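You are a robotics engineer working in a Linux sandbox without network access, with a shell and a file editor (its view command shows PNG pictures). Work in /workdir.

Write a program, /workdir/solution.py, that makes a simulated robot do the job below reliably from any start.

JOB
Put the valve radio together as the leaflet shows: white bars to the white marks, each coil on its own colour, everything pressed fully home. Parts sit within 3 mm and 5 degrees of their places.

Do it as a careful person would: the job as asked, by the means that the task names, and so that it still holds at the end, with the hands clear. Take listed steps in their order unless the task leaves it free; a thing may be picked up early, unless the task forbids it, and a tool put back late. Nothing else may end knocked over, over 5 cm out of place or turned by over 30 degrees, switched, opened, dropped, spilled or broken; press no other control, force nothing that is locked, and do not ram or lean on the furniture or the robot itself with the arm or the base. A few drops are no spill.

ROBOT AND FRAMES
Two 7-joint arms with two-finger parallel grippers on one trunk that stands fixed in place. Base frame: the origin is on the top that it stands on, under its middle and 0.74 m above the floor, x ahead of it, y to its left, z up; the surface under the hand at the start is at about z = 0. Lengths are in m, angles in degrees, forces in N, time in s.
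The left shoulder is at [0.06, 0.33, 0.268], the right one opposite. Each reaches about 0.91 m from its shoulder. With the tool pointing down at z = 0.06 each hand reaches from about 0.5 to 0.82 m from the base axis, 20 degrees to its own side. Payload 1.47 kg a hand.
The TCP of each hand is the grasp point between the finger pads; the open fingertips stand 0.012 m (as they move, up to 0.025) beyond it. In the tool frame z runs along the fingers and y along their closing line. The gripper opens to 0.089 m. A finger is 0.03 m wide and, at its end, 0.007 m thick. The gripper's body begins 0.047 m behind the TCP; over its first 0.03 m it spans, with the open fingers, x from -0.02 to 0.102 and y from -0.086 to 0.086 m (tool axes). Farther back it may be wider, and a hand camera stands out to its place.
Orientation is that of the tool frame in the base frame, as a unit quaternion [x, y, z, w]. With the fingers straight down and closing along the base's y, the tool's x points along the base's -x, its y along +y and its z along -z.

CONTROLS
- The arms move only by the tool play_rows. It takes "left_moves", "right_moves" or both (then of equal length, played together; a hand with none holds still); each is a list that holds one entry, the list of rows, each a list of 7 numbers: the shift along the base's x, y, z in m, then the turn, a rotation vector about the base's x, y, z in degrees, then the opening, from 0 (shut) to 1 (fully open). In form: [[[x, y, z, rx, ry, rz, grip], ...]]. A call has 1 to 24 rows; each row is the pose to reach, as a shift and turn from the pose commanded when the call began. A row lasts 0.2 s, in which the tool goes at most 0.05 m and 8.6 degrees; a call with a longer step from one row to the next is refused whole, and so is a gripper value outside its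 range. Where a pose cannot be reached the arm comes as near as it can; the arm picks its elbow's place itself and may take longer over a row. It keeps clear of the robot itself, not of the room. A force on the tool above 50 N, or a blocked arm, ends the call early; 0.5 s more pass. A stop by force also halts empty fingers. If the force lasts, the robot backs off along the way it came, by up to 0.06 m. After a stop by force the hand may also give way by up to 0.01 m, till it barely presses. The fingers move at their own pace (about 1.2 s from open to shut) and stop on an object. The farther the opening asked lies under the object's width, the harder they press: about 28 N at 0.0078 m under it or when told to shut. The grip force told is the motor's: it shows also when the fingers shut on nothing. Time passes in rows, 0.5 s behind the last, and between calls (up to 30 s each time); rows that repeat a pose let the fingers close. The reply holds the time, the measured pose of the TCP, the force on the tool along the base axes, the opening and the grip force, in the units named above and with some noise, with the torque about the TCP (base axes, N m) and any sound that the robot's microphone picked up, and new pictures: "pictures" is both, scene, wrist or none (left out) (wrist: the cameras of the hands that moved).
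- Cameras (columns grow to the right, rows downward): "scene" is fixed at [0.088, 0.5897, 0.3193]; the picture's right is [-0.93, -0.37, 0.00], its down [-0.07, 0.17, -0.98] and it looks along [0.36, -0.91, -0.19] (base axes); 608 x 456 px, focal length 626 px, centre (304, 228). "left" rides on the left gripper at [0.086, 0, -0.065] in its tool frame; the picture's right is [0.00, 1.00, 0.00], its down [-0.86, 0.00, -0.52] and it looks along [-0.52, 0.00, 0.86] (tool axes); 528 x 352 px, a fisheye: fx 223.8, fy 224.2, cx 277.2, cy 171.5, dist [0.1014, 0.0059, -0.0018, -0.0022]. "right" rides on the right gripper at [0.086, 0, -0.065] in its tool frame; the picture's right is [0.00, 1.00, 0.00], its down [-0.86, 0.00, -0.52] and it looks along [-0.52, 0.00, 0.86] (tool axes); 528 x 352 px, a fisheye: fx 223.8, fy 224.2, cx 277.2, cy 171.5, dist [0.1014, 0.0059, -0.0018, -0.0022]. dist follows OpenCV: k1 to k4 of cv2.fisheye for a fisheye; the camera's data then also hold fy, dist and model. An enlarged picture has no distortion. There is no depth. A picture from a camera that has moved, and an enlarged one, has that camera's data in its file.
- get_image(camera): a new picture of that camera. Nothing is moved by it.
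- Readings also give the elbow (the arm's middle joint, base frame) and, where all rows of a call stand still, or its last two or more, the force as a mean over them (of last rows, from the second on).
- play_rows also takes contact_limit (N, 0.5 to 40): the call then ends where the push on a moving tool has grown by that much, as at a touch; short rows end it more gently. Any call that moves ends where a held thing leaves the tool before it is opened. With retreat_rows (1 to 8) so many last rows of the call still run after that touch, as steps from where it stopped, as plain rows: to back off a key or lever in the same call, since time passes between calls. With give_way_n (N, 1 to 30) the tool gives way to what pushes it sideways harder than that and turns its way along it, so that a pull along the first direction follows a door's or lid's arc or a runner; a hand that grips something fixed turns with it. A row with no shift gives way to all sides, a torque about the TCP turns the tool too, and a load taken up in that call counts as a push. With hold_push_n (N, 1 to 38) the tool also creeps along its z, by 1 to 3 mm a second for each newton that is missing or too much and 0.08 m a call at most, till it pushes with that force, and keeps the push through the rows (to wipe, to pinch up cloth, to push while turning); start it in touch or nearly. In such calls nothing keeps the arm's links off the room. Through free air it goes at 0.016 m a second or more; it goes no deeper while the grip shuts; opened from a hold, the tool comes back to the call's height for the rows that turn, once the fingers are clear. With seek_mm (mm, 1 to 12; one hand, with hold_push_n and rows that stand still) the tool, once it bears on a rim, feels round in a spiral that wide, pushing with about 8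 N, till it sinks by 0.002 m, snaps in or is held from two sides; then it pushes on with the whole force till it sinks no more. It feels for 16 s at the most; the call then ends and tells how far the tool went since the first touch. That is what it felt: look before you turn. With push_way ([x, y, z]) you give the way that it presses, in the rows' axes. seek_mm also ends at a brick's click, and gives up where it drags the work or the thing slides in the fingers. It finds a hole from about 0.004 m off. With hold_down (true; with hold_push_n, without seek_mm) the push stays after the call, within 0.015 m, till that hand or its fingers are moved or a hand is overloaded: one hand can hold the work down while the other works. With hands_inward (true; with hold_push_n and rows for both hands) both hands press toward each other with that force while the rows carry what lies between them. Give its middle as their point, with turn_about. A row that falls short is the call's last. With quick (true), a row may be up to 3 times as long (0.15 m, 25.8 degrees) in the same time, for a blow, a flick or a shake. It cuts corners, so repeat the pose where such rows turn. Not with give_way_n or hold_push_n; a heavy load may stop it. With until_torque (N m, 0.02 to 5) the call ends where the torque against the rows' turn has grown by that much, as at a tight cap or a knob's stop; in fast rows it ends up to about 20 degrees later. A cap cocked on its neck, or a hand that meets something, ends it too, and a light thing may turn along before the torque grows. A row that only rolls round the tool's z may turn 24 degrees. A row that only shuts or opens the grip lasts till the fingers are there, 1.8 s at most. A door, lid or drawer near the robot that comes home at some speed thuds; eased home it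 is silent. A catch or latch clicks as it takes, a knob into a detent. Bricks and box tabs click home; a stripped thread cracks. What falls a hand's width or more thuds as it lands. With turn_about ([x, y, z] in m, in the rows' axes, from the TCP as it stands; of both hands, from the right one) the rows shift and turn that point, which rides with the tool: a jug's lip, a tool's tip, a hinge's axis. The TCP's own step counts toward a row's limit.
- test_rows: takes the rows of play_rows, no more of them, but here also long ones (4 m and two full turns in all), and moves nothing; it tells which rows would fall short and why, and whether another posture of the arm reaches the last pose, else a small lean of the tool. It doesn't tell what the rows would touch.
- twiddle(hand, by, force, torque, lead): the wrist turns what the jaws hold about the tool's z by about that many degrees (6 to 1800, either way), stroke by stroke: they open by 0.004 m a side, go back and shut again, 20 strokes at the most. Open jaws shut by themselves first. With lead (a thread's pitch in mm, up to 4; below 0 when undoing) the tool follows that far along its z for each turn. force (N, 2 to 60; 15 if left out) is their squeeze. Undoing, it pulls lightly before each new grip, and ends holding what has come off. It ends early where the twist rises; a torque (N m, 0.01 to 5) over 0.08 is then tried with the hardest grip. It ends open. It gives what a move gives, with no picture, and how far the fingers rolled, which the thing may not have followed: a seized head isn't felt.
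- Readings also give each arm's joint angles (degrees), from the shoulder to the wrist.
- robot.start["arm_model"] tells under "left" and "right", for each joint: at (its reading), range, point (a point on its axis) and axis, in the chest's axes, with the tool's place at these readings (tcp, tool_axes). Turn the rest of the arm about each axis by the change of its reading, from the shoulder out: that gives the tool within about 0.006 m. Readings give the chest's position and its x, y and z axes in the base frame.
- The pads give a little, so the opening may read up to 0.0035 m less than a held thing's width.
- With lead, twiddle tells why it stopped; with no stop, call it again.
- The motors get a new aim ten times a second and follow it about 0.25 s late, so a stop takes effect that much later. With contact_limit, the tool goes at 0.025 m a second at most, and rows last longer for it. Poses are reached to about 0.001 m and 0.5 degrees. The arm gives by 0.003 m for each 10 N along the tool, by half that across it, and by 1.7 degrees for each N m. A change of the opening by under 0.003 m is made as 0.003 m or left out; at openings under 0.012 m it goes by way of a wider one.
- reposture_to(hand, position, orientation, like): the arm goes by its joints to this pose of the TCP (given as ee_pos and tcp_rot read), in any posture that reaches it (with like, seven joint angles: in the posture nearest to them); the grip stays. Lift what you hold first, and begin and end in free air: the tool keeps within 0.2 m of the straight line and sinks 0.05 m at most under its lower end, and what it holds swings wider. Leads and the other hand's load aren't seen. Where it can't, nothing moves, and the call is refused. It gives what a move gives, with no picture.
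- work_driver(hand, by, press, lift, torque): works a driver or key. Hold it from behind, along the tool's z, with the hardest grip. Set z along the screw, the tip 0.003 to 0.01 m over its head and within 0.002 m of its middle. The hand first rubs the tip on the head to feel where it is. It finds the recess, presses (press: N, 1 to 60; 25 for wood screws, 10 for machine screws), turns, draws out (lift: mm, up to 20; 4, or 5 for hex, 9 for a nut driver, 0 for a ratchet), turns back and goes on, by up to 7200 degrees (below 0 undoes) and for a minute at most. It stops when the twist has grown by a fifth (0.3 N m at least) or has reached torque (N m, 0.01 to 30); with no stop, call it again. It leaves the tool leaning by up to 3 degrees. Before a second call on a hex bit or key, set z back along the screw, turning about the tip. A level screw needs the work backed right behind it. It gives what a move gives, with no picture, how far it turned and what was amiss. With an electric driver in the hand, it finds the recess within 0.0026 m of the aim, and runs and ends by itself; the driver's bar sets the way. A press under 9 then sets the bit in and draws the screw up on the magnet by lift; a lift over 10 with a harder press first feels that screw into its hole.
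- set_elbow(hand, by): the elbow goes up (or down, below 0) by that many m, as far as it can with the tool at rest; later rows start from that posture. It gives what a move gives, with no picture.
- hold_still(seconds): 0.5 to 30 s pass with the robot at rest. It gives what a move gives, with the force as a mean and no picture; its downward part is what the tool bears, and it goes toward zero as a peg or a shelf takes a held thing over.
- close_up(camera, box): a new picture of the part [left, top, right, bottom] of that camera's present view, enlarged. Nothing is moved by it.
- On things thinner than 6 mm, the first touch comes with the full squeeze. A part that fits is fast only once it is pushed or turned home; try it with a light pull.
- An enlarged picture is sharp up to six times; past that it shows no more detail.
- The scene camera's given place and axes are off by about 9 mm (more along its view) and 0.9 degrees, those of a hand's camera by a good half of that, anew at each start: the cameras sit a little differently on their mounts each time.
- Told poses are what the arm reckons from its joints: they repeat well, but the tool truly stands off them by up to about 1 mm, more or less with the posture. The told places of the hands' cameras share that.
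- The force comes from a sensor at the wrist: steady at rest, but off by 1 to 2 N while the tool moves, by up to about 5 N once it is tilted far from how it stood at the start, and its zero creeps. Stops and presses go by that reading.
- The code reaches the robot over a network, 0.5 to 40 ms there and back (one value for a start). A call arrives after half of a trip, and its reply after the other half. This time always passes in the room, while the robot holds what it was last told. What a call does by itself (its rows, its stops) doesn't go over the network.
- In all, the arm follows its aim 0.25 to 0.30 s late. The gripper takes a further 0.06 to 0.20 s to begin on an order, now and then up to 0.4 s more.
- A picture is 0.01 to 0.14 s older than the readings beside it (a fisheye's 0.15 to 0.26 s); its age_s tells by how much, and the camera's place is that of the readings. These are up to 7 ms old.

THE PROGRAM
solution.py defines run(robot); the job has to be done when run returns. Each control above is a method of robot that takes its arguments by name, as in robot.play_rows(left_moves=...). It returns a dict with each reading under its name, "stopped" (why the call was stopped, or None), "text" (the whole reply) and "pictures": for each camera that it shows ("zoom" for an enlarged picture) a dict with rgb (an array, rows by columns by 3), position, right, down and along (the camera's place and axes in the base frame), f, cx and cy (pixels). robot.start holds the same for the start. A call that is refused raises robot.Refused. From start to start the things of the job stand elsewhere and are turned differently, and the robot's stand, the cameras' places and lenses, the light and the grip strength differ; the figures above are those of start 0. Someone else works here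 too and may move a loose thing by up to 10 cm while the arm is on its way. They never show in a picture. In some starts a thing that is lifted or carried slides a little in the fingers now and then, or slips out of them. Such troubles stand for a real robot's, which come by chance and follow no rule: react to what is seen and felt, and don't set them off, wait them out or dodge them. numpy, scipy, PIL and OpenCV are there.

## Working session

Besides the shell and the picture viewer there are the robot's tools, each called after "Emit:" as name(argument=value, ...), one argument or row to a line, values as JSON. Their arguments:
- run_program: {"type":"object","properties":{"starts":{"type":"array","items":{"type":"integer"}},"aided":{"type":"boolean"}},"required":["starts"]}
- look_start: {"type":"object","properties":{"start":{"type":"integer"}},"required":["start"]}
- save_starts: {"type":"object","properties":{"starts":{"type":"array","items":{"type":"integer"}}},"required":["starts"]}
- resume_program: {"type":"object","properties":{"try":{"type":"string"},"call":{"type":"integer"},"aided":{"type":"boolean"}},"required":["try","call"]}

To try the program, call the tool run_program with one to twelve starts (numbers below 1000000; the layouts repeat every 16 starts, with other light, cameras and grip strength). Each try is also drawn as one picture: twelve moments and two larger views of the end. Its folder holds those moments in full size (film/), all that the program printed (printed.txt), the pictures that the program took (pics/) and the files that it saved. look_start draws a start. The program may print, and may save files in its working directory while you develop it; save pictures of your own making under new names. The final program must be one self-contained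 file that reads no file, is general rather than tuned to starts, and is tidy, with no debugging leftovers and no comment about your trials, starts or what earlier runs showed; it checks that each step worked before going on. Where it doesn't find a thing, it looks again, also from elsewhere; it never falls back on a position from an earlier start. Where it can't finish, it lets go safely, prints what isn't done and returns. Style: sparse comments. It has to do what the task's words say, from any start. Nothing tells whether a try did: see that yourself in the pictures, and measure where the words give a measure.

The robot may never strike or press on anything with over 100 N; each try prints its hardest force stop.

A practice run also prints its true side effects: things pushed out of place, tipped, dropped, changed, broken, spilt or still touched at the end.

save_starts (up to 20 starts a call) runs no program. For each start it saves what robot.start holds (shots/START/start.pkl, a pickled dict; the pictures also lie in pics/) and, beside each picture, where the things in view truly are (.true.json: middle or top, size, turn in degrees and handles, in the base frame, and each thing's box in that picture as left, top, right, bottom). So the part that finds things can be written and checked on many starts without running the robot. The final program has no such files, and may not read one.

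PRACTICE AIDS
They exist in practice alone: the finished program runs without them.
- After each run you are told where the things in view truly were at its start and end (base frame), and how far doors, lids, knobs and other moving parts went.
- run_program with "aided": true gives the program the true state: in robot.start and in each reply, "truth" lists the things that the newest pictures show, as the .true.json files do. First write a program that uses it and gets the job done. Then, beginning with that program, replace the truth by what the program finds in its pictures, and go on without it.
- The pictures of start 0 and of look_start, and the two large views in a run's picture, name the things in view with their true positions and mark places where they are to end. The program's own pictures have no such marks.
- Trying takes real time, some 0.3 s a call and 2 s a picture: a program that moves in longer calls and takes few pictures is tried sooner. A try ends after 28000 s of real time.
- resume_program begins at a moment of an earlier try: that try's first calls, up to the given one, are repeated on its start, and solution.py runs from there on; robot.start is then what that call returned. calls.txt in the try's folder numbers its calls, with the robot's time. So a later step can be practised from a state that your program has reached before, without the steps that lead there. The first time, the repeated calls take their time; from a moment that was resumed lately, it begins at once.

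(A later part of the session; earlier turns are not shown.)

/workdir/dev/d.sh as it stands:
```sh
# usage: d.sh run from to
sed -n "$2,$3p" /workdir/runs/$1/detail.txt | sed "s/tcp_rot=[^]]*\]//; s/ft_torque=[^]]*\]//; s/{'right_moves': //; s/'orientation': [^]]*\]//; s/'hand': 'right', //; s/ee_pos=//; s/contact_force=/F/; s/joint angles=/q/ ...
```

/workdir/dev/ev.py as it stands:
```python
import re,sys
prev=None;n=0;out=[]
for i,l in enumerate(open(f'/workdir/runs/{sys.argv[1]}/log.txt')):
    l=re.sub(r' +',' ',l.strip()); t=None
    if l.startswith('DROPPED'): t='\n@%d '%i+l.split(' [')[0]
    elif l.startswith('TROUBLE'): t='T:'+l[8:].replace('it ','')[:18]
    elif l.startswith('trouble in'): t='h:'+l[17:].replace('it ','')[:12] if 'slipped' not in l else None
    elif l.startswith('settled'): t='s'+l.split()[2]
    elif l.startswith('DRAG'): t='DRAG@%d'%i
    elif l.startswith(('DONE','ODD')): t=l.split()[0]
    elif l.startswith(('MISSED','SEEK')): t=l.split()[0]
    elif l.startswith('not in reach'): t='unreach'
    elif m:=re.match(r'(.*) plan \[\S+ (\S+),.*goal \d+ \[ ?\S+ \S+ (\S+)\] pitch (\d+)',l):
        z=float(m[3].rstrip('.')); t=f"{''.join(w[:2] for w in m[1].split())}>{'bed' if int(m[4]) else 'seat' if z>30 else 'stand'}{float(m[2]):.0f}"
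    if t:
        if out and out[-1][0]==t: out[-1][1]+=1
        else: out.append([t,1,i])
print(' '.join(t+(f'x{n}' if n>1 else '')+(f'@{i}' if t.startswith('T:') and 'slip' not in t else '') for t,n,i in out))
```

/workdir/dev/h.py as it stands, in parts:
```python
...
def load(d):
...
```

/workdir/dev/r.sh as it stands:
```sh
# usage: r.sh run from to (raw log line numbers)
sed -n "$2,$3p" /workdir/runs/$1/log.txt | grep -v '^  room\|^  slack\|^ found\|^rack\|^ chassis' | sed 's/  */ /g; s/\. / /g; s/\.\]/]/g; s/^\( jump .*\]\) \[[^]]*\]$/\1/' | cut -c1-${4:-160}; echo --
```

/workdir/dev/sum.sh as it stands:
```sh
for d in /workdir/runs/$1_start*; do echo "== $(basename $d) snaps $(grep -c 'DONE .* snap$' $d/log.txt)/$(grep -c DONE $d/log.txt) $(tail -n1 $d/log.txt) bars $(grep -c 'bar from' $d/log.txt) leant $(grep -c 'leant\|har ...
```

Emit:
run_program(
  starts=[69,70,83,78],
  aided=true,
)

```text
start 69: the program ran to its end; ended at 1510 s after 1123 calls; force stops 0; side effects: none; picture: runs/023_start69/film.png
truly, at the start (base frame, m): radio chassis middle [0.323, -0.065, 0.028], turned -90.0 degrees; small valve middle [0.219, -0.294, 0.055], turned 103.0 degrees; small valve middle [0.248, -0.417, 0.055], turned 103.0 degrees; small valve middle [0.262, -0.475, 0.055], turned 103.0 degrees; big valve middle [0.234, -0.355, 0.068], turned 103.0 degrees; red coil middle [0.173, -0.369, 0.042], turned 103.0 degrees; green coil middle [0.202, -0.489, 0.042], turned 103.0 degrees; screening can middle [0.356, -0.341, 0.037], turned 122.0 degrees; screening can middle [0.389, -0.467, 0.037], turned 75.0 degrees; brown crystal middle [0.188, -0.431, 0.03], turned 103.0 degrees; yellow voltage plug middle [0.159, -0.308, 0.025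], turned 103.0 degrees; small cream knob middle [0.332, -0.275, 0.01], turned 118.0 degrees; big black knob middle [0.454, -0.317, 0.01], turned 86.0 degrees; small cream knob middle [0.439, -0.169, 0.01], turned 84.0 degrees; valve block middle [0.211, -0.392, 0.01], turned -77.0 degrees; leaflet middle [0.602, -0.125, 0.133], turned -88.0 degrees
truly, at the end (base frame, m): radio chassis middle [0.323, -0.065, 0.028], turned -90.0 degrees; small valve middle [0.378, -0.094, 0.08], turned 90.0 degrees; small valve middle [0.378, -0.028, 0.08], turned 90.0 degrees; small valve middle [0.378, 0.038, 0.08], turned 90.0 degrees; big valve middle [0.378, -0.164, 0.093], turned 90.0 degrees; red coil middle [0.323, 0.03, 0.072], turned 90.0 degrees; green coil middle [0.323, -0.047, 0.072], turned 90.0 degrees; screening can middle [0.323, 0.03, 0.079], turned 124.0 degrees; screening can middle [0.323, -0.047, 0.079], turned 75.0 degrees; brown crystal middle [0.323, -0.115, 0.055], turned -90.0 degrees; yellow voltage plug middle [0.164, -0.309, 0.025], turned 103.0 degrees; small cream knob middle [0.266, 0.027, 0.055], turned 119.0 degrees; big black knob middle [0.266, -0.077, 0.055], turned 86.0 degrees; small cream knob middle [0.266, -0.163, 0.055], turned 93.0 degrees; teal cell middle [0.27, 0.242, 0.038], turned 160.0 degrees; teal cell middle [0.27, 0.2, 0.038], turned 90.0 degrees
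Not done: plug at (0, -105) on the chassis: the hand was stopped on its way

start 70: the program ran to its end; ended at 1125 s after 769 calls; force stops 2, the hardest at 50 N; side effects: none; picture: runs/023_start70/film.png
truly, at the start (base frame, m): radio chassis middle [0.323, -0.065, 0.028], turned -90.0 degrees; small valve middle [0.287, -0.308, 0.055], turned 82.0 degrees; small valve middle [0.269, -0.433, 0.055], turned 82.0 degrees; small valve middle [0.261, -0.492, 0.055], turned 82.0 degrees; big valve middle [0.278, -0.369, 0.068], turned 82.0 degrees; red coil middle [0.217, -0.36, 0.042], turned 82.0 degrees; green coil middle [0.199, -0.483, 0.042], turned 82.0 degrees; screening can middle [0.464, -0.359, 0.037], turned 86.0 degrees; screening can middle [0.368, -0.362, 0.037], turned 99.0 degrees; brown crystal middle [0.208, -0.424, 0.03], turned 82.0 degrees; yellow voltage plug middle [0.226, -0.299, 0.025], turned 82.0 degrees; small cream knob middle [0.368, -0.3, 0.01], turned 84.0 degrees; big black knob middle [0.455, -0.182, 0.01], turned 100.0 degrees; small cream knob middle [0.438, -0.24, 0.01], turned 81.0 degrees; leaflet middle [0.617, -0.197, 0.133], turned -93.0 degrees; valve block middle [0.243, -0.395, 0.01], turned -98.0 degrees
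truly, at the end (base frame, m): radio chassis middle [0.323, -0.065, 0.028], turned -90.0 degrees; small valve middle [0.378, 0.038, 0.08], turned 90.0 degrees; small valve middle [0.378, -0.028, 0.08], turned 90.0 degrees; small valve middle [0.378, -0.094, 0.08], turned 90.0 degrees; big valve middle [0.378, -0.164, 0.093], turned 90.0 degrees; red coil middle [0.323, 0.03, 0.072], turned 90.0 degrees; green coil middle [0.261, -0.505, 0.035], turned 13.0 degrees; screening can middle [0.323, 0.03, 0.079], turned 84.0 degrees; screening can middle [0.368, -0.362, 0.037], turned 99.0 degrees; brown crystal middle [0.323, -0.115, 0.055], turned -90.0 degrees; yellow voltage plug middle [0.323, -0.17, 0.05], turned -90.0 degrees; small cream knob middle [0.266, 0.027, 0.055], turned -176.0 degrees; big black knob middle [0.266, -0.077, 0.055], turned 116.0 degrees; small cream knob middle [0.266, -0.163, 0.055], turned 101.0 degrees; teal cell middle [0.27, 0.242, 0.038], turned 160.0 degrees; teal cell middle [0.27, 0.2, 0.038], turned 90.0 degrees
Not done: green coil at (0, 18) on the chassis: no grasp has room
Not done: can at (0, 18) on the chassis: its coil is not home

start 83: the program ran to its end; ended at 1082 s after 796 calls; force stops 0; side effects: none; picture: runs/023_start83/film.png
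truly, at the start (base frame, m): radio chassis middle [0.273, -0.215, 0.028], turned -90.0 degrees; small valve middle [0.145, -0.429, 0.055], turned 118.0 degrees; small valve middle [0.203, -0.54, 0.055], turned 118.0 degrees; small valve middle [0.23, -0.594, 0.055], turned 118.0 degrees; big valve middle [0.173, -0.484, 0.068], turned 118.0 degrees; red coil middle [0.118, -0.512, 0.042], turned 118.0 degrees; green coil middle [0.175, -0.622, 0.042], turned 118.0 degrees; screening can middle [0.313, -0.461, 0.037], turned 88.0 degrees; screening can middle [0.411, -0.577, 0.037], turned 79.0 degrees; brown crystal middle [0.148, -0.569, 0.03], turned 118.0 degrees; yellow voltage plug middle [0.09, -0.457, 0.025], turned 118.0 degrees; small cream knob middle [0.409, -0.276, 0.01], turned 105.0 degrees; big black knob middle [0.387, -0.449, 0.01], turned 60.0 degrees; small cream knob middle [0.408, -0.374, 0.01], turned 66.0 degrees; green contact board middle [0.36, 0.05, 0.021], turned -90.0 degrees; board rest middle [0.36, 0.05, 0.007], turned -90.0 degrees
truly, at the end (base frame, m): radio chassis middle [0.273, -0.215, 0.028], turned -90.0 degrees; small valve middle [0.328, -0.244, 0.08], turned 90.0 degrees; small valve middle [0.328, -0.178, 0.08], turned 90.0 degrees; small valve middle [0.327, -0.112, 0.08], turned 90.0 degrees; big valve middle [0.328, -0.314, 0.093], turned 90.0 degrees; screening can middle [0.273, -0.12, 0.079], turned 88.0 degrees; screening can middle [0.273, -0.197, 0.079], turned 79.0 degrees; brown crystal middle [0.273, -0.265, 0.055], turned -90.0 degrees; yellow voltage plug middle [0.273, -0.32, 0.05], turned 90.0 degrees; small cream knob middle [0.216, -0.123, 0.055], turned 109.0 degrees; big black knob middle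 [0.216, -0.227, 0.055], turned 80.0 degrees; small cream knob middle [0.216, -0.313, 0.055], turned 74.0 degrees; teal cell middle [0.22, 0.092, 0.038], turned 160.0 degrees; teal cell middle [0.22, 0.05, 0.038], turned 90.0 degrees; teal cell middle [0.266, 0.092, 0.038], turned -60.0 degrees; teal cell middle [0.266, 0.05, 0.038], turned 80.0 degrees

start 78: the program ran to its end; ended at 1106 s after 816 calls; force stops 2, the hardest at 50 N; side effects: none; picture: runs/023_start78/film.png
truly, at the start (base frame, m): radio chassis middle [0.273, -0.215, 0.028], turned -90.0 degrees; small valve middle [0.107, -0.439, 0.055], turned 121.0 degrees; small valve middle [0.172, -0.547, 0.055], turned 121.0 degrees; small valve middle [0.203, -0.599, 0.055], turned 121.0 degrees; big valve middle [0.139, -0.492, 0.068], turned 121.0 degrees; red coil middle [0.086, -0.524, 0.042], turned 121.0 degrees; green coil middle [0.15, -0.63, 0.042], turned 121.0 degrees; screening can middle [0.305, -0.451, 0.037], turned 67.0 degrees; screening can middle [0.325, -0.598, 0.037], turned 68.0 degrees; brown crystal middle [0.119, -0.579, 0.03], turned 121.0 degrees; yellow voltage plug middle [0.054, -0.471, 0.025], turned 121.0 degrees; small cream knob middle [0.401, -0.348, 0.01], turned 101.0 degrees; big black knob middle [0.374, -0.471, 0.01], turned 82.0 degrees; small cream knob middle [0.38, -0.41, 0.01], turned 117.0 degrees; teal cell middle [0.266, 0.008, 0.038], turned 10.0 degrees; green contact board middle [0.36, 0.05, 0.021], turned -90.0 degrees
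truly, at the end (base frame, m): radio chassis middle [0.273, -0.215, 0.028], turned -90.0 degrees; small valve middle [0.328, -0.244, 0.08], turned 90.0 degrees; small valve middle [0.328, -0.178, 0.08], turned 90.0 degrees; small valve middle [0.328, -0.112, 0.08], turned 90.0 degrees; big valve middle [0.328, -0.314, 0.093], turned 90.0 degrees; screening can middle [0.273, -0.197, 0.079], turned 70.0 degrees; screening can middle [0.273, -0.12, 0.079], turned 69.0 degrees; brown crystal middle [0.273, -0.265, 0.055], turned -90.0 degrees; yellow voltage plug middle [0.273, -0.32, 0.05], turned 90.0 degrees; small cream knob middle [0.216, -0.313, 0.055], turned 100.0 degrees; big black knob middle [0.216, -0.227, 0.055], turned 143.0 degrees; small cream knob middle [0.216, -0.123, 0.055], turned 120.0 degrees; teal cell middle [0.22, 0.092, 0.038], turned 160.0 degrees; teal cell middle [0.22, 0.05, 0.038], turned 90.0 degrees; teal cell middle [0.266, 0.092, 0.038], turned -60.0 degrees; teal cell middle [0.266, 0.05, 0.038], turned 80.0 degrees
```

```bash
cd /workdir; sh dev/sum.sh 023; python dev/ev.py 023_start69 | tail -50; python dev/ev.py 023_start70 | head -60
```

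```text
== 023_start69 snaps 12/12 calls 1123 real 1417 cpu 162 MB 321 bars 16 leant 157 room 24.0
 not in reach at the seat;trouble in hand: it does not go in;TROUBLE it does not go in 643; not in reach at the seat;trouble in hand: it does not go in;TROUBLE it does not go in 692; not in reach at the seat;trouble in hand: it does not go in;TROUBLE it does not go in 744; not in reach at the seat; not in reach at the seat;trouble in hand: it does not go in;TROUBLE it does not go in 799; not in reach at the seat;trouble in hand: it does not go in;TROUBLE it does not go in 852; not in reach at the seat;trouble in hand: it does not go in;TROUBLE it does not go in 899; not in reach at the seat;trouble in hand: the hand was stopped on its way;TROUBLE the hand was stopped on its way 959;
== 023_start70 snaps 11/11 calls 769 real 1111 cpu 212 MB 306 bars 1 leant 0 room 29.0
 MISSED 13.025250683010242;  HEARD 355 thud;trouble in hand: the arm met something on its way;TROUBLE the arm met something on its way 357;TROUBLE no grasp has room 381;TROUBLE no grasp has room 392;TROUBLE no grasp has room 403;TROUBLE no grasp has room 415;TROUBLE no grasp has room 426;TROUBLE no grasp has room 437;
== 023_start78 snaps 13/13 calls 816 real 1084 cpu 101 MB 292 bars 7 leant 0 room 27.0
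TROUBLE it is not where it was 414; MISSED 9.960590309843269; SEEK [ 0.08 -3.03  4.63];
== 023_start83 snaps 13/13 calls 796 real 1031 cpu 93 MB 272 bars 6 leant 0 room -23.0
  refused it found no way there; nothing moved; not in reach; MISSED 9.243968242136361; not in reach; not in reach;
smva>seat-5 DONE smva>seat-5 DONE smva>seat-20 DONE biva>seat10x2 DONE reco>seat30x2 DONE grco>seat30 grco>seat-25 DONE ca>seat0 DONE ca>seat-5 DONE cr>seat20 DONE pl>seat-25 unreach h:does not go  T:does not go in 643@449 pl>seat-25 unreach h:does not go  T:does not go in 692@480 pl>seat-25 unreach h:does not go  T:does not go in 744@514 pl>seat-25 unreachx2 h:does not go  T:does not go in 799@552 pl>seat-25 unreach h:does not go  T:does not go in 852@586 pl>seat-25 unreach h:does not go  T:does not go in 899@617 pl>seat-25 unreach h:the hand was T:the hand was stopp@654 blkn>seat0 DONE crkn>seat0 DONE crkn>seat-10 DONE
smva>seat0 DONE smva>seat5 DONE smva>seat-10 DONE biva>seat5x2 MISSED DONE reco>seat20 DONE grco>seat-20 h:the arm met  T:the arm met someth@250 s0.63 T:no grasp has room x6@267 ca>seat0 DONE cr>seat-20 DONE pl>seat-15 DONE blkn>seat-5 DONE crkn>seat0 DONE crkn>seat0 DONE
```

View /workdir/runs/023_start70/film.png

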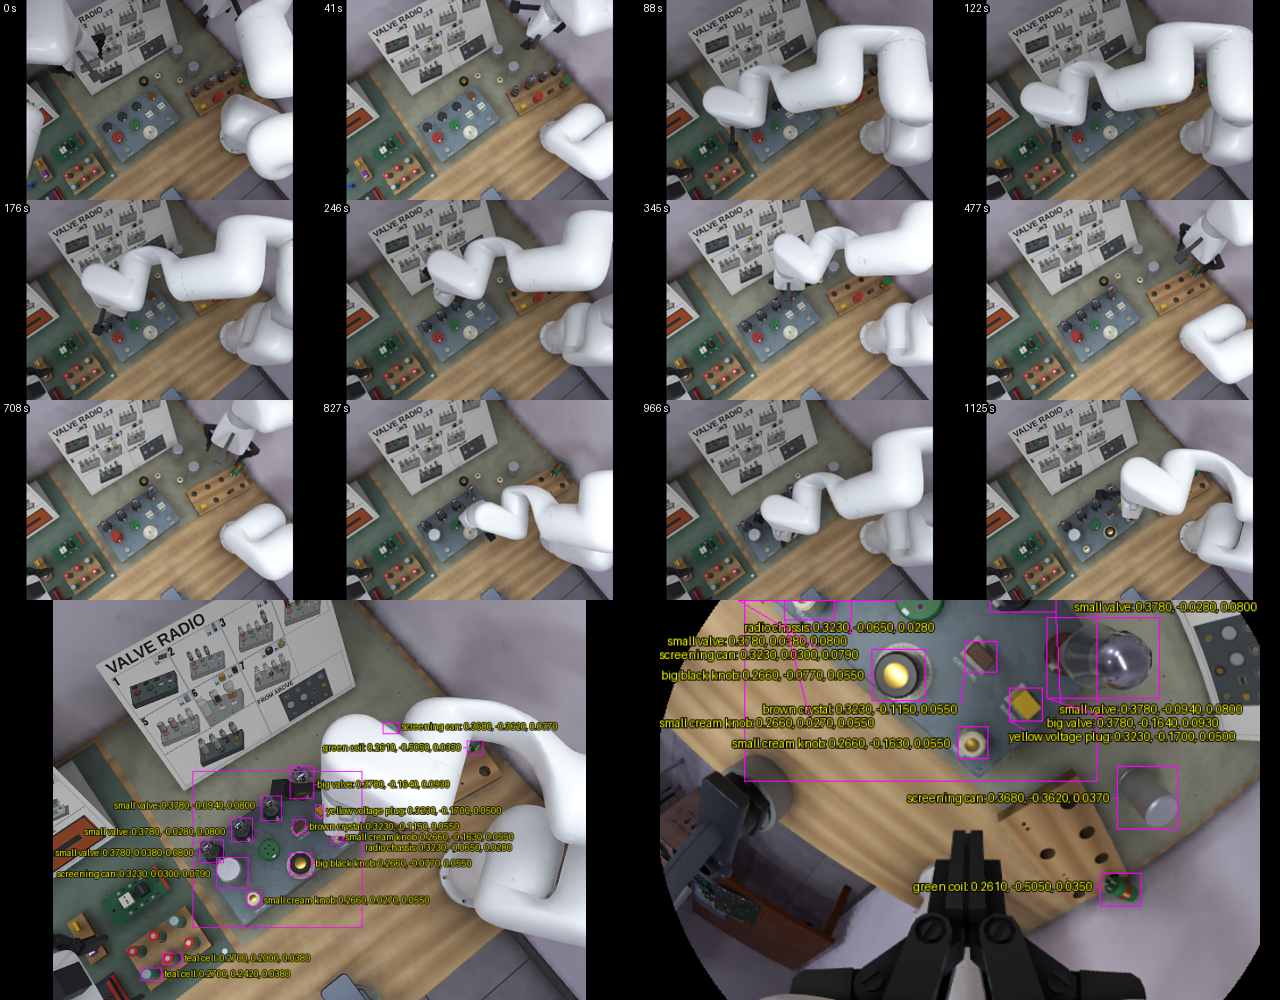

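```bash
cd /workdir && sh dev/r.sh 023_start69 418 452 | cut -c1-260; sh dev/d.sh 023_start69 612 643 420
```

```text
 push [0.95 1.24 4.58] [-1.9 -0.7 14.9] 0
 push [0.55 0.64 3.98] [-2.5 -0.6 16.9] 0
 push [0.45 1.34 3.78] [-2.2 -0.3 19.5] 0
 HEARD 603 snap
 push [-0.35 0.14 -0.52] [-0.6 -0.5 15.1] 0
 push [-0.25 0.14 -0.62] [-2.7 -1.1 20 ] 0
 push [-0.25 0.14 -0.62] [-1.7 -3.7 24.1] 0
 push [-0.25 0.14 -0.62] [-4 -2.4 26.4] 0
 DONE -0.6 snap
plug plan [-180.0, -25.0, -7.0, 17.6] goal 1 [ 322 -170 46] pitch 0 0 cost 74 loose 0 tight 0 0 stops 10 46 (q4 176.9 q5 5 er 36 s 5) (q4 178.8 q5 19 er 36 s 5)
 jump [ 172 -305 222] [ 6 -53 5 157 2 101 -5]
 locate [ 0.78 -0.54 -0 ] [ 159.21 -308.77 20.5 ] 13.9 q0.70 TRUTH yellow voltage plug [ 159 -308 25] yaw 103.0 tilt 0
 locate [-0.52 0.32 0 ] [ 158.69 -308.45 20.5 ] 12.6 q0.58 TRUTH yellow voltage plug [ 159 -308 25] yaw 103.0 tilt 0
 both [1.25 0.08 1.74] [ 159.94 -308.37 22.25] q0.70
 gripped 21.1 [ 0.33 0.1 -0.25] [-0.02 0.11 -0.21]
 jump [ 308 -170 222] [ 14 -60 29 166 15 50 -154]
 in hand [-0.41 0.76 1.75] [-0.24 2.22 -0.22] q0.78 at [ 323.59 -169.03 129.06] -179.7 TRUTH yellow voltage plug [ 324 -169 133] yaw -90.0 tilt 0
 not in reach at the seat
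trouble in hand: it does not go in
 jump [ 172 -305 222] [ 6 -53 5 157 2 101 -5]
 in hand [ 0.53 -1.27 0.42] [ 0.35 -2.54 0.77] q0.85 at [ 159.67 -307.2 129.42] 12.1 TRUTH yellow voltage plug [ 160 -307 134] yaw 103.0 tilt 2
 push [ 0.3 0.42 -0.1 ] [-0.1 -0.1 0.1] -1
TROUBLE it does not go in 643
 jump [ 380 -195 263] [ 15 -39 11 149 -0 53 24]
 jump [ 372 -401 263] [ 0 -42 -18 149 1 61 -50]
--
612 hold_still {'seconds': 0.5} -> [0.172,-0.3045,0.2224] F[0.9,-0.1,-0.6] width=0.0329 q[6.3,-52.9,5.3,156.9,2.2,100.7,-4.7] 802.9 []
613 close_up {'camera': 'right','box': [234,10,324,100]} -> None ['4.69 times; it has an f,cx and cy of its own']
614 play_rows ([0.0007,-0.0004,-0.1381,-0.0,-0.0,0.5697,0.3708],8)} -> [0.1727,-0.305,0.0847] F[0.8,-0.2,-0.4] width=0.0329 q[7.1,-39.8,7.5,174.4,4.1,70.3,-4.2] 805.2 []
615 hold_still {'seconds': 0.5} -> [0.1727,-0.3051,0.0848] F[0.9,-0.2,-0.5] width=0.0329 q[7.0,-39.9,7.4,174.4,4.1,70.3,-4.2] 806.2 []
616 close_up {'camera': 'right','box': [230,111,332,213]} -> None ['5.03 times; it has an f,cx and cy of its own']
617 play_rows ([0.0008,0.0002,-0.0291,-0.0,-0.0,-0.9888,0.3708],2),'contact_limit': 8} -> [0.1741,-0.3051,0.0551] F[0.9,-0.2,-0.5] width=0.0329 q[6.6,-31.9,7.9,176.2,4.4,60.7,-3.8] 808.3 []
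618 play_rows ([0.0,0.0,0.0,0.0,0.0,0.0,0.0],2)} -> [0.1741,-0.3051,0.055] F[0.7,-0.2,-0.5] width=0.0211 q[6.5,-31.9,7.8,176.2,4.5,60.7,-3.6] 809.9 []
619 hold_still {'seconds': 0.5} -> [0.1741,-0.3051,0.055] F[0.6,-0.2,-0.4] width=0.0211 q[6.5,-31.9,7.8,176.2,4.5,60.7,-3.6] 810.9 []
620 play_rows ([0.0,0.0,0.024,0.0,0.0,0.0,0.0],6)} -> [0.1739,-0.3051,0.079] F[1.0,-0.4,-0.7] width=0.0211 q[6.6,-38.1,7.3,174.7,4.2,68.4,-3.7] 812.6 []
621 play_rows ([0.0,0.0,0.1432,0.0,0.0,0.0,0.0],9)} -> [0.1735,-0.3054,0.2225] F[0.6,-0.5,-0.8] width=0.0207 q[6.3,-52.2,4.9,156.6,2.0,100.6,-4.3] 815.0 []
622 reposture_to {'position': [0.308,-0.17,0.222],'like': [13.552,-60.005,29.377,165.862,15.031,49.548,-153.6],} -> [0.3078,-0.1702,0.2224] F[-0.6,-0.6,0.2] width=0.0207 q[16.2,-58.8,26.6,166.0,11.5,49.1,-151.0] 818.5 []
623 play_rows ([-0.0003,-0.0,-0.0597,-0.0057,-0.1072,-0.205,0.0],4)} -> [0.3077,-0.1697,0.1628] F[-0.7,-0.6,0.2] width=0.0207 q[17.9,-52.7,31.4,173.5,13.1,35.9,-146.9] 819.9 []
624 hold_still {'seconds': 0.5} -> [0.3079,-0.1697,0.1632] F[-0.8,-0.7,0.2] width=0.0207 q[17.9,-52.7,31.4,173.4,13.0,36.0,-146.9] 820.9 []
625 close_up {'camera': 'right','box': [183,62,377,255]} -> None ['2.45 times; it has an f,cx and cy of its own']
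626 close_up {'camera': 'left','box': [254,167,344,257]} -> None ['5.57 times; it has an f,cx and cy of its own']
627 play_rows ([-0.0024,-0.0006,0.0008,-0.1279,-2.2226,-0.301,0.0],2)} -> [0.3056,-0.1708,0.1641] F[-0.6,-0.6,0.3] width=0.0207 q[18.8,-55.2,32.8,174.9,13.2,35.4,-145.0] 823.2 []
628 hold_still {'seconds': 0.5} -> [0.3057,-0.1708,0.164] F[-0.5,-0.6,0.3] width=0.0207 q[18.8,-55.1,32.8,174.9,13.1,35.5,-145.0] 824.3 []
629 play_rows ([0.0,0.0,0.024,0.0,0.0,0.0,0.0],6)} -> [0.3057,-0.1704,0.1883] F[-0.8,-0.4,0.1] width=0.0207 q[17.9,-58.7,31.3,172.1,13.2,41.3,-147.3] 826.0 []
630 play_rows ([0.0,0.0,0.0349,0.0,0.0,0.0,0.0],3)} -> [0.3053,-0.1706,0.2228] F[-0.8,-0.7,0.3] width=0.0207 q[17.3,-61.4,27.9,167.6,10.9,48.2,-148.6] 827.2 []
631 reposture_to {'position': [0.172,-0.305,0.222],'like': [5.973,-52.788,5.436,156.844,2.247,100.764,-5.088],} -> [0.1719,-0.3049,0.2227] F[0.9,-0.2,-0.6] width=0.0207 q[6.2,-52.9,5.2,156.8,2.2,100.8,-4.8] 830.7 []
632 play_rows ([0.0041,0.001,-0.0589,-0.4017,2.2983,-0.9276,0.0],4)} -> [0.176,-0.3041,0.1634] F[0.9,-0.3,-0.6] width=0.0207 q[6.0,-46.4,6.2,163.9,3.0,89.5,-4.0] 832.0 []
633 hold_still {'seconds': 0.5} -> [0.176,-0.3041,0.1636] F[0.9,-0.2,-0.5] width=0.0207 q[6.0,-46.4,6.2,163.9,3.0,89.6,-4.0] 833.0 []
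634 close_up {'camera': 'right','box': [177,43,387,253]} -> None ['2.19 times; it has an f,cx and cy of its own']
635 close_up {'camera': 'left','box': [196,177,286,267]} -> None ['5.42 times; it has an f,cx and cy of its own']
636 play_rows ([-0.0015,-0.0014,0.0013,0.5899,-2.4678,0.8358,0.0],2)} -> [0.1747,-0.3054,0.1649] F[0.7,-0.2,-0.6] width=0.0207 q[6.4,-50.0,5.8,165.1,2.9,89.7,-4.8] 835.3 []
637 test_rows ([0.0,0.0,-0.1043,0.0,0.0,0.0,0.0],4)} -> None ['every row is in reach']
638 play_rows ([0.0001,-0.0,-0.0918,-0.0373,-0.1894,0.0014,0.0],11)} -> [0.1746,-0.3053,0.0732] F[0.9,-0.2,-0.5] width=0.0207 q[6.8,-37.3,7.5,175.4,4.1,66.4,-3.9] 838.0 []
639 hold_still {'seconds': 0.5} -> [0.1747,-0.3052,0.0734] F[0.8,-0.2,-0.5] width=0.0207 q[6.8,-37.3,7.5,175.3,4.1,66.5,-3.9] 839.0 []
640 play_rows ([0.0,0.0,-0.016,0.0,0.0,0.0,0.0],7),'contact_limit': 4} -> [0.1751,-0.305,0.057] F[0.7,-0.3,-0.4] width=0.0207 q[6.7,-32.9,7.8,176.3,4.3,61.1,-3.8] 841.0 []
641 play_rows ([0.0,0.0,-0.0,0.0,0.0,0.0,0.0],2)} -> [0.1751,-0.305,0.0571] F[0.8,-0.3,-0.5] width=0.0207 q[6.7,-32.9,7.8,176.3,4.3,61.1,-3.8] 841.9 []
642 hold_still {'seconds': 0.5} -> [0.1751,-0.305,0.0571] F[0.7,-0.2,-0.4] width=0.0207 q[6.7,-32.9,7.8,176.3,4.3,61.1,-3.8] 842.9 []
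643 play_rows ([0.0,0.0,0.0,0.0,0.0,0.0,0.3146],2)} -> [0.1751,-0.305,0.057] F[0.8,-0.2,-0.4] width=0.0281 q[6.7,-32.9,7.8,176.3,4.3,61.1,-3.8] 844.0 []
```

```bash
cd /workdir && sh dev/r.sh 023_start70 236 275 | cut -c1-260; sh dev/d.sh 023_start70 350 357 420; grep -n wall runs/023_start70/log.txt
```

```text
 push [0.09 0.34 0.14] [-1.8 -2.5 26.3] 0
 push [0.09 0.24 0.14] [-1.3 -2 27.1] 0
 push [0.09 0.24 0.14] [-2.2 -3.6 31.4] 0
 DONE 0.1 snap
green coil plan [-140.0, -20.0, 0.0, 46.0] goal 1 [323 -47 50] pitch 0 -140 cost 17 loose 0 tight 0 0 stops 0 0 (q4 173.4 q5 -1 er 35 s 5) (q4 124.2 q5 0 er 36 
 jump [ 204 -481 247] [-54 -53 21 153 -3 83 -73]
 locate [-0.88 0.29 0 ] [ 199.33 -483.01 20.09] -8.1 q0.72 TRUTH green coil [ 199 -483 42] yaw 82.0 tilt 0
 locate [ 0.52 -0.18 0 ] [ 199.85 -483.19 20.09] -8.1 q0.87 TRUTH green coil [ 199 -483 42] yaw 82.0 tilt 0
 both [-0.47 -0.17 -0.38] [ 199.39 -483.36 19.71] q0.74
 gripped 30.0 [-0.27 0.89 -0.08] [-0.18 0.07 -0.04]
 HEARD 355 thud
 jump [326 -44 247] [ 36 1 10 111 2 88 5]
trouble in hand: the arm met something on its way
TROUBLE the arm met something on its way 357
 jump [ 381 -195 263] [ 15 -38 11 149 -0 53 24]
 jump [ 372 -400 263] [ 0 -42 -18 149 1 60 -50]
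 jump [ 263 -394 268] [ -11 -53 -11 150 1 85 -108]
 jump [193 -83 263] [ 43 -27 20 134 1 87 150]
 jump [494 6 263] [ 25 30 14 70 1 96 -152]
 candidate green coil 0.51 [ 263.75 -511.87 34.85] 89 -77
 jump [ 247 -454 207] [ -20 -68 -9 169 -14 68 -154]
 jump [ 287 -426 207] [-32 -37 13 151 1 75 -36]
 settled 2 0.63 [ 262.67 -511.81 34.26] 89 -76 TRUTH green coil [ 261 -505 35] yaw 13.0 tilt 90
TROUBLE no grasp has room 381
 jump [ 396 -218 263] [ 14 -38 5 149 1 51 8]
 jump [ 437 -378 263] [ 3 -14 -17 125 12 75 -116]
 jump [ 277 -374 268] [ -3 -50 -13 148 -1 85 -114]
--
350 play_rows ([0.0001,-0.0003,-0.0404,0.0,0.0,0.0,0.4787],3),'contact_limit': 8} -> [0.2025,-0.4803,0.0768] F[0.3,-0.1,0.6] width=0.042 q[-53.6,-35.1,28.7,173.5,-2.5,47.6,-60.8] 453.8 []
351 play_rows ([0.0,0.0,0.0,0.0,0.0,0.0,0.0],2)} -> [0.2026,-0.4803,0.0769] F[0.3,0.0,1.0] width=0.03 q[-53.6,-35.1,28.7,173.5,-2.5,47.6,-60.8] 455.3 []
352 hold_still {'seconds': 0.5} -> [0.2026,-0.4803,0.0769] F[0.2,0.2,1.0] width=0.03 q[-53.6,-35.1,28.7,173.5,-2.5,47.6,-60.8] 456.3 []
353 play_rows ([0.0,0.0,0.024,0.0,0.0,0.0,0.0],6)} -> [0.2029,-0.481,0.1012] F[0.3,0.0,0.1] width=0.03 q[-51.9,-40.1,26.3,171.7,-2.0,54.2,-63.0] 458.1 []
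354 play_rows ([0.0,0.0,0.1456,0.0,0.0,0.0,0.0],9)} -> [0.2028,-0.4806,0.2466] F[0.1,-0.2,0.1] width=0.03 q[-51.9,-52.5,19.1,153.6,-4.2,83.4,-71.9] 460.4 []
355 reposture_to {'position': [0.326,-0.044,0.247],'like': [36.277,0.742,9.607,111.182,1.837,87.975,5.362],} -> [0.2967,-0.409,0.2653] F[0.2,-1.5,1.8] width=0.0 q[-30.1,-36.2,19.5,140.7,-4.3,86.4,-50.3] 461.8 ['heard: thud',,'stopped (right hand): the held thing left the tool']
356 hold_still {'seconds': 0.5} -> [0.2948,-0.4107,0.2647] F[0.4,0.2,0.6] width=0.0 q[-30.4,-36.3,19.5,140.9,-4.3,86.3,-50.6] 462.9 []
357 play_rows ([0.0,0.0,0.0,0.0,0.0,0.0,0.4225],2)} -> [0.2948,-0.4107,0.2647] F[0.4,0.3,0.4] width=0.038 q[-30.4,-36.3,19.5,140.9,-4.3,86.3,-50.6] 464.4 []
4:wall -486.00000000000006 leaflet 0.6096262853966536 [ 526.96 -185.75    0.  ]
12:wall -480.0 leaflet 0.764170229738238 [ 522.12 -192.63    0.09]
```

```bash
cd /workdir && grep -c 'left the tool' runs/*/detail.txt | grep -v ':0'; ls -d runs/*| wc -l; sh dev/d.sh 023_start69 940 959 330 | grep -v 'hold_still\|close_up'; sh dev/r.sh 023_start69 640 655 | cut -c1-200; cat dev/show4.py
```

```text
runs/020_start69/detail.txt:1
runs/020_start70/detail.txt:1
runs/022_start1026/detail.txt:1
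runs/023_start70/detail.txt:1
88
940 play_rows ([-0.0001,-0.0001,-0.0688,0.1622,-0.2163,0.2939,0.0],8)} -> [0.311,-0.1727,0.166] F[-0.5,-0.6,0.1] width=0.0207 q[34.1,-48.1,7.7,172.8,-17.7,37.1,-126.8] 1277.0 ['the right forearm leant on something,up to 76 N',HP64 N',,'stopped in row 1 (right hand): the arm was blocked (forearm on something outside)']
942 play_rows ([0.0,0.0,0.024,0.0,0.0,0.0,0.0],6)} -> [0.3115,-0.1729,0.1896] F[-0.7,-0.6,0.0] width=0.0207 q[35.4,-50.9,6.6,170.1,-16.7,42.6,-128.5] 1279.8 ['the right forearm leant on something,up to 10 N',HP64 N',]
943 play_rows ([0.0,0.0,0.0346,0.0,0.0,0.0,0.0],3)} -> [0.3116,-0.1741,0.195] F[-0.6,-0.6,0.1] width=0.0207 q[31.3,-51.5,11.5,169.3,-11.3,43.5,-132.7] 1281.5 ['the right forearm leant on something,up to 56 N',HP64 N',,'stopped in row 2 (right hand): the arm was blocked (forearm on something outside)']
944 play_rows ([0.0017,0.0011,0.0,0.0,0.0,0.0,0.0],2)} -> [0.3132,-0.1731,0.1945] F[-0.5,-0.6,0.1] width=0.0207 q[31.1,-50.9,11.5,169.0,-11.4,43.1,-132.7] 1282.4 [HP64 N',]
945 play_rows ([0.0,0.0,0.024,0.0,0.0,0.0,0.0],6)} -> [0.3134,-0.1731,0.2185] F[-0.6,-0.5,0.1] width=0.0207 q[31.8,-52.7,10.4,165.9,-11.1,48.0,-134.0] 1284.1 [HP64 N',]
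946 play_rows ([0.0,0.0,0.0056,0.0,0.0,0.0,0.0],2)} -> [0.3131,-0.1736,0.2244] F[-0.7,-0.7,-0.2] width=0.0207 q[31.9,-53.1,10.2,165.1,-11.1,49.2,-134.3] 1285.1 [HP64 N',]
947 reposture_to {'position': [0.176,-0.306,0.222],'like': [4.827,-51.875,5.656,156.44,2.362,100.246,-5.12],} -> [0.1759,-0.306,0.2222] F[1.1,-0.4,-1.0] width=0.0207 q[4.9,-52.0,5.6,156.5,2.3,100.2,-5.0] 1288.3 [HP64 N',]
948 play_rows ([0.0004,0.0005,-0.058,0.0455,0.1954,-0.2762,0.0],4)} -> [0.1766,-0.3052,0.164] F[1.1,-0.5,-0.7] width=0.0207 q[5.3,-49.3,6.4,164.9,3.3,89.3,-4.6] 1289.7 [HP64 N',]
952 play_rows ([0.0002,-0.0011,0.0003,0.0644,0.1442,0.4417,0.0],2)} -> [0.1763,-0.3065,0.1651] F[0.9,-0.3,-0.9] width=0.0207 q[5.1,-49.5,6.2,164.8,3.0,89.6,-4.8] 1292.9 [HP64 N',]
953 test_rows ([0.0,0.0,-0.1058,0.0,0.0,0.0,0.0],5)} -> None ['every row is in reach']
954 play_rows ([0.0004,0.0,-0.0938,0.0008,0.2453,0.3359,0.0],11)} -> [0.1768,-0.3066,0.0709] F[1.1,-0.4,-0.7] width=0.0207 q[5.5,-34.8,7.9,174.6,4.2,65.5,-4.4] 1295.6 [HP64 N',]
956 play_rows ([0.0,0.0,-0.016,0.0,0.0,0.0,0.0],7),'contact_limit': 4} -> [0.1773,-0.3062,0.0553] F[1.1,-0.3,-0.3] width=0.0207 q[5.4,-30.5,8.2,175.4,4.3,60.5,-4.2] 1298.6 [HP64 N',]
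957 play_rows ([0.0,0.0,0.0004,0.0,0.0,0.0,0.0],2)} -> [0.1773,-0.3062,0.0553] F[0.8,-0.4,-0.4] width=0.0207 q[5.4,-30.5,8.2,175.4,4.3,60.5,-4.2] 1299.5 [HP64 N',]
959 play_rows ([0.0,0.0,0.0,0.0,0.0,0.0,0.3146],2)} -> [0.1773,-0.3062,0.0553] F[1.0,-0.3,-0.7] width=0.0281 q[5.4,-30.5,8.2,175.4,4.3,60.4,-4.2] 1301.8 [HP64 N',]
 not in reach at the seat
 jump [ 309 -171 225] [ 12 -61 30 166 17 50 -155]
 in hand [-0.05 0.31 -0.21] [-0.03 0.17 0.07] q0.76 at [ 322.28 -170.02 130.37] 179.7 TRUTH yellow voltage plug [ 323 -170 135] yaw -90.0 tilt 1
trouble in hand: the hand was stopped on its way
 jump [ 176 -306 222] [ 5 -52 6 156 2 100 -5]
 in hand [ 0.2 -1.19 0.24] [0.1 0.13 0.44] q0.87 at [ 163.18 -307.76 129.61] 11.7 TRUTH yellow voltage plug [ 163 -308 134] yaw 102.0 tilt 1
 push [ 0.63 0.29 -0.04] [0 0.1 0.4] 21
TROUBLE the hand was stopped on its way 959
--
exec(open('dev/show2.py').read().split("if __name")[0])
ims=[]
for a in sys.argv[1:]:
    d,i=a.split(':'); H=hands('runs/'+d)
    for i in i.split(','):
        k=H[int(i)]; ims+=[crop(v,k,k['frame'],330)[:,:330] for v in views_of(k)]
tiles(ims,4)
```

```bash
cd /workdir && python dev/ev.py 023_start83; grep -n -B6 -A2 'not in reach' runs/023_start83/log.txt | cut -c1-230; python dev/ev.py 023_start78
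```

```text
smva>seat0 DONE smva>seat5 DONE smva>seat45x2 DONE biva>seat10x2 DONE reco>seat-15 DONE grco>seat5 DONE ca>seat0 DONE ca>seat0 DONE cr>seat0 DONE pl>seat-35 DONE blkn>seat10 unreach blkn>seat10 DONE crkn>seat0 MISSED DONE crkn>seat20 unreach crkn>seat-20 unreach crkn>seat20 DONE
428-   push [-0.1  -0.45 -0.06] [-3.5  2.5 33.1] 0
429- DONE -0.1 snap
430-black knob plan [-90.0, 10.0, 0.0, 11.8] goal 1 [ 216. -227.   45.] pitch 0 0 cost 6 loose 0 tight 0 0 stops 0 1 (q4 150.6 q5 -1 er 36 s 5) (q4 175.5 q5 1 er 36 s 5)
431-  jump [ 387. -452.  220.] [ -92.  -38.   55.  135.   38.   80. -146.] [ 6.  4. -4.  1. -4. -3.  4.]
432-  room -23.0 
433-  slack -267.0
434: not in reach
435-black knob plan [40.0, 10.0, 0.0, 11.8] goal 1 [ 216. -227.   45.] pitch 0 60 cost 8 loose 0 tight 0 0 stops 0 2 (q4 149.1 q5 -0 er 36 s 5) (q4 175.0 q5 2 er 36 s 5)
436-  jump [ 389. -447.  220.] [ 42. -29. -49. 135. -29.  76. 148.] [-5.  3.  4.  0.  3. -1. -2.]
--
509-   push [-0.17 -0.37 -0.37] [-2.8 -2.8 23.9] 0
510- DONE -0.4 snap
511-cream knob plan [-70.0, 20.0, 0.0, 15.0] goal 1 [ 216. -313.   45.] pitch 0 -40 cost 9 loose 0 tight 0 0 stops 0 0 (q4 143.2 q5 1 er 36 s 5) (q4 174.5 q5 -1 er 36 s 5)
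512-  jump [ 411. -379.  222.] [ -87.  -27.   60.  129.   35.   85. -152.] [ 6.  4. -4.  1. -3. -2.  3.]
513-  room 36.0 
514-  slack -0.5
515: not in reach
516-cream knob plan [110.0, -20.0, 0.0, 15.0] goal 1 [ 216. -313.   45.] pitch 0 140 cost 10 loose 0 tight 0 0 stops 0 0 (q4 143.2 q5 1 er 36 s 5) (q4 174.5 q5 -1 er 36 s 5)
517-  jump [ 411. -379.  222.] [-87. -27.  60. 129.  35.  85.  28.] [ 4.  3. -3.  0. -2. -2.  2.]
518-  room 11.0 
519-  slack -16.4
520: not in reach
521-cream knob plan [30.0, 20.0, 0.0, 15.0] goal 1 [ 216. -313.   45.] pitch 0 40 cost 14 loose 0 tight 0 0 stops 0 1 (q4 137.2 q5 1 er 36 s 5) (q4 172.8 q5 3 er 36 s 5)
522-  jump [ 414. -370.  222.] [ 46. -10. -44. 124. -16.  82. 159.] [-4.  1.  3.  0.  1. -0. -1.]
smva>seat0x2 DONE smva>seat5 DONE smva>seat-15 DONE biva>seat15 DONE reco>seat-10 DONE grco>seat-5 DONE ca>seat0 T:is not where was 4@297 ca>seat0 DONE ca>seat-5 DONE cr>seat0 DONE pl>seat-35 MISSED SEEK DONE blkn>seat10 DONE crkn>seat0 DONE crkn>seat20 DONE
```

```bash
cd /workdir && sh dev/d.sh 023_start69 924 940 330 | grep -v 'hold_still\|close_up'; grep -n 'leant' runs/023_start69/detail.txt | cut -c1-30; sed -n 636,646p runs/023_start69/log.txt | cut -c1-200
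```

```text
924 play_rows ([0.0,0.0,0.1447,0.0,0.0,0.0,0.0],9)} -> [0.1769,-0.307,0.223] F[1.0,-0.3,-0.8] width=0.0211 q[5.2,-51.5,4.9,156.2,2.0,100.2,-4.9] 1257.8 []
925 reposture_to {'position': [0.308,-0.17,0.222],'like': [13.552,-60.005,29.377,165.862,15.031,49.548,-153.6],} -> [0.3082,-0.1704,0.2223] F[-0.6,-0.6,-0.1] width=0.0207 q[16.0,-58.8,27.0,165.9,11.4,49.1,-150.8] 1261.4 []
926 play_rows ([0.0003,-0.0005,-0.0592,-0.126,-0.0692,0.1999,0.0],4)} -> [0.308,-0.1707,0.1637] F[-0.6,-0.5,0.2] width=0.0207 q[18.0,-53.1,31.0,173.7,13.1,36.0,-147.5] 1262.7 []
930 play_rows ([0.0,-0.0002,0.0014,0.097,0.0623,-0.1623,0.0],2)} -> [0.3081,-0.1705,0.1649] F[-0.5,-0.5,-0.1] width=0.0207 q[18.0,-53.2,30.9,173.5,13.0,36.2,-147.6] 1266.0 []
931 play_rows ([0.0,0.0,0.024,0.0,0.0,0.0,0.0],6)} -> [0.3084,-0.1706,0.1887] F[-0.6,-0.6,-0.2] width=0.0207 q[17.2,-56.4,29.3,170.7,12.8,41.9,-149.4] 1267.8 []
932 play_rows ([0.0,0.0,0.0338,0.0,0.0,0.0,0.0],3)} -> [0.3086,-0.17,0.2224] F[-0.7,-0.7,-0.1] width=0.0207 q[16.5,-58.5,26.5,165.9,10.6,49.0,-150.2] 1269.0 []
933 reposture_to {'position': [0.309,-0.171,0.225],'like': [12.161,-60.734,30.285,165.516,16.555,50.267,-155.153],} -> [0.3087,-0.1704,0.2245] F[-0.7,-0.6,0.0] width=0.0207 q[12.2,-60.6,30.4,165.4,16.3,50.3,-154.7] 1269.8 []
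934 play_rows ([0.0,0.0,-0.06,0.0,0.0,0.0,0.0],5)} -> [0.3084,-0.1708,0.1646] F[-0.6,-0.5,0.1] width=0.0207 q[13.9,-54.7,36.1,172.8,20.2,37.7,-152.4] 1271.3 []
938 play_rows ([-0.0001,-0.0003,-0.0002,-0.0566,-0.1745,0.0563,0.0],2)} -> [0.3085,-0.1708,0.1648] F[-0.6,-0.6,0.0] width=0.0207 q[13.8,-54.7,36.1,172.8,20.2,37.7,-152.4] 1274.7 []
939 test_rows ([0.0,0.0,-0.0809,0.0,0.0,0.0,0.0],4)} -> None ['every row is in reach']
940 play_rows ([-0.0001,-0.0001,-0.0688,0.1622,-0.2163,0.2939,0.0],8)} -> [0.311,-0.1727,0.166] F[-0.5,-0.6,0.1] width=0.0207 q[34.1,-48.1,7.7,172.8,-17.7,37.1,-126.8] 1277.0 ['the right forearm leant on something,up to 76 N',HP64 N',,'stopped in row 1 (right hand): the arm was blocked (forearm on something outside)']
940:940 play_rows {'right_move
942:942 play_rows {'right_move
943:943 play_rows {'right_move
 chassis [-0.02  0.11] q0.47
 in hand [0.58 0.22 1.28] [ 0.02 -0.06 -0.19] q0.78 at [ 322.12 -169.75  129.15] -179.8 TRUTH yellow voltage plug [ 323. -170.  133.] yaw -90.0 tilt 0
  room 36.0 
  slack 1.9
 not in reach at the seat
  jump [ 309. -171.  225.] [  12.  -61.   30.  166.   17.   50. -155.] [ 0.  0.  0. -0. -0.  0.  0.]
 chassis [-0.66 -0.86] q0.64
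 chassis [-0.08  0.19] q0.52
 in hand [-0.05  0.31 -0.21] [-0.03  0.17  0.07] q0.76 at [ 322.28 -170.02  130.37] 179.7 TRUTH yellow voltage plug [ 323. -170.  135.] yaw -90.0 tilt 1
  room 36.0 
  slack 2.2
```

```bash
cd /workdir && cat dev/drift2.py dev/drift3.py; python -c "
import pickle;s=pickle.load(open('shots/0/start.pkl','rb'));print([ (j['range']) for j in s['arm_model']['right']['joints']])"
```

```text
import re, glob, sys
sys.path.insert(0,'/workdir')
from solution import *
np.set_printoptions(precision=0,suppress=True,linewidth=200)
def toolof(q):
    A,p=links(q)[6]; T=np.eye(4); T[:3,:3]=A[0]; T[:3,3]=p[0]; return T
Q=[];out=[]
for f in sorted(glob.glob(f'runs/{sys.argv[1]}_*/detail.txt')):
    prev=None
    for l in open(f):
        m=re.search(r'joint angles=(\[.*?\])',l)
        if not m: continue
        q=np.array(eval(m.group(1))); Q.append(q)
        if 'play_rows' in l and 'right_moves' in l and prev is not None and abs(q-prev).max()>3:
            p=follow(prev,toolof(q))[-1]; e=norm(links(p)[3][1]-links(q)[3][1])
            if e>9: out.append((e,f[5:17],l.split()[0],prev,q,p))
        prev=q
Q=np.array(Q); print(Q.min(0),Q.max(0), np.sort(Q[:,3])[-400::40].round(1).tolist())
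for o in sorted(out,key=lambda o:-o[0])[:14]: print(round(o[0]),*o[1:])
print(len(out))
import re, glob, sys
sys.path.insert(0,'/workdir')
from solution import *
np.set_printoptions(precision=1,suppress=True,linewidth=200)
def toolof(q):
    A,p=links(q)[6]; T=np.eye(4); T[:3,:3]=A[0]; T[:3,3]=p[0]; return T
def null(q):
    axes, origins = (np.concatenate(column) for column in zip(*links(q)))
    pivots = np.einsum('nij,nj->ni', axes, JOINT_AXES)
    n=np.linalg.svd(np.c_[np.radians(np.cross(pivots, origins[6] - origins)), pivots])[0][:,-1]; return n*np.sign(n[4])
R=[]
for f in sorted(glob.glob('runs/01[89]_*/detail.txt')+glob.glob('runs/02*/detail.txt')):
    prev=None
    for l in open(f):
        m=re.search(r'joint angles=(\[.*?\]) ([\d.]+)',l)
        if not m: continue
        q=np.array(eval(m[1])); t=float(m[2])
        if 'play_rows' in l and 'right_moves' in l and prev is not None and max(q[3],prev[3])>170:
            p=follow(prev,toolof(q))[-1]; n=null((p+q)/2)
            R.append((prev[3],p[3],q[3],100*n[3],(q-p)@n,t-t0,(toolof(q)-toolof(prev))[2,3],int(f[5:8]),int(f.split('start')[1].split('/')[0]),int(l.split()[0])))
        prev=q;t0=t
R=np.array(R); print(len(R))
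print(R[abs(R[:,4])>5])
for lo in range(170,181):
    S=R[(R[:,1]>=lo)&(R[:,1]<lo+1)]
    if len(S): print(lo,len(S),(abs(S[:,6])>20).sum(),(abs(S[:,4])>5).sum(),np.percentile(abs(S[:,3]),[50,90]))Traceback (most recent call last):
  File "<string>", line 2, in <module>
    import pickle;s=pickle.load(open('shots/0/start.pkl','rb'));print([ (j['range']) for j in s['arm_model']['right']['joints']])
                                                                                              ~~~~~~~~~~~~~~~~~~~~~~~^^^^^^^^^^
KeyError: 'joints'
```

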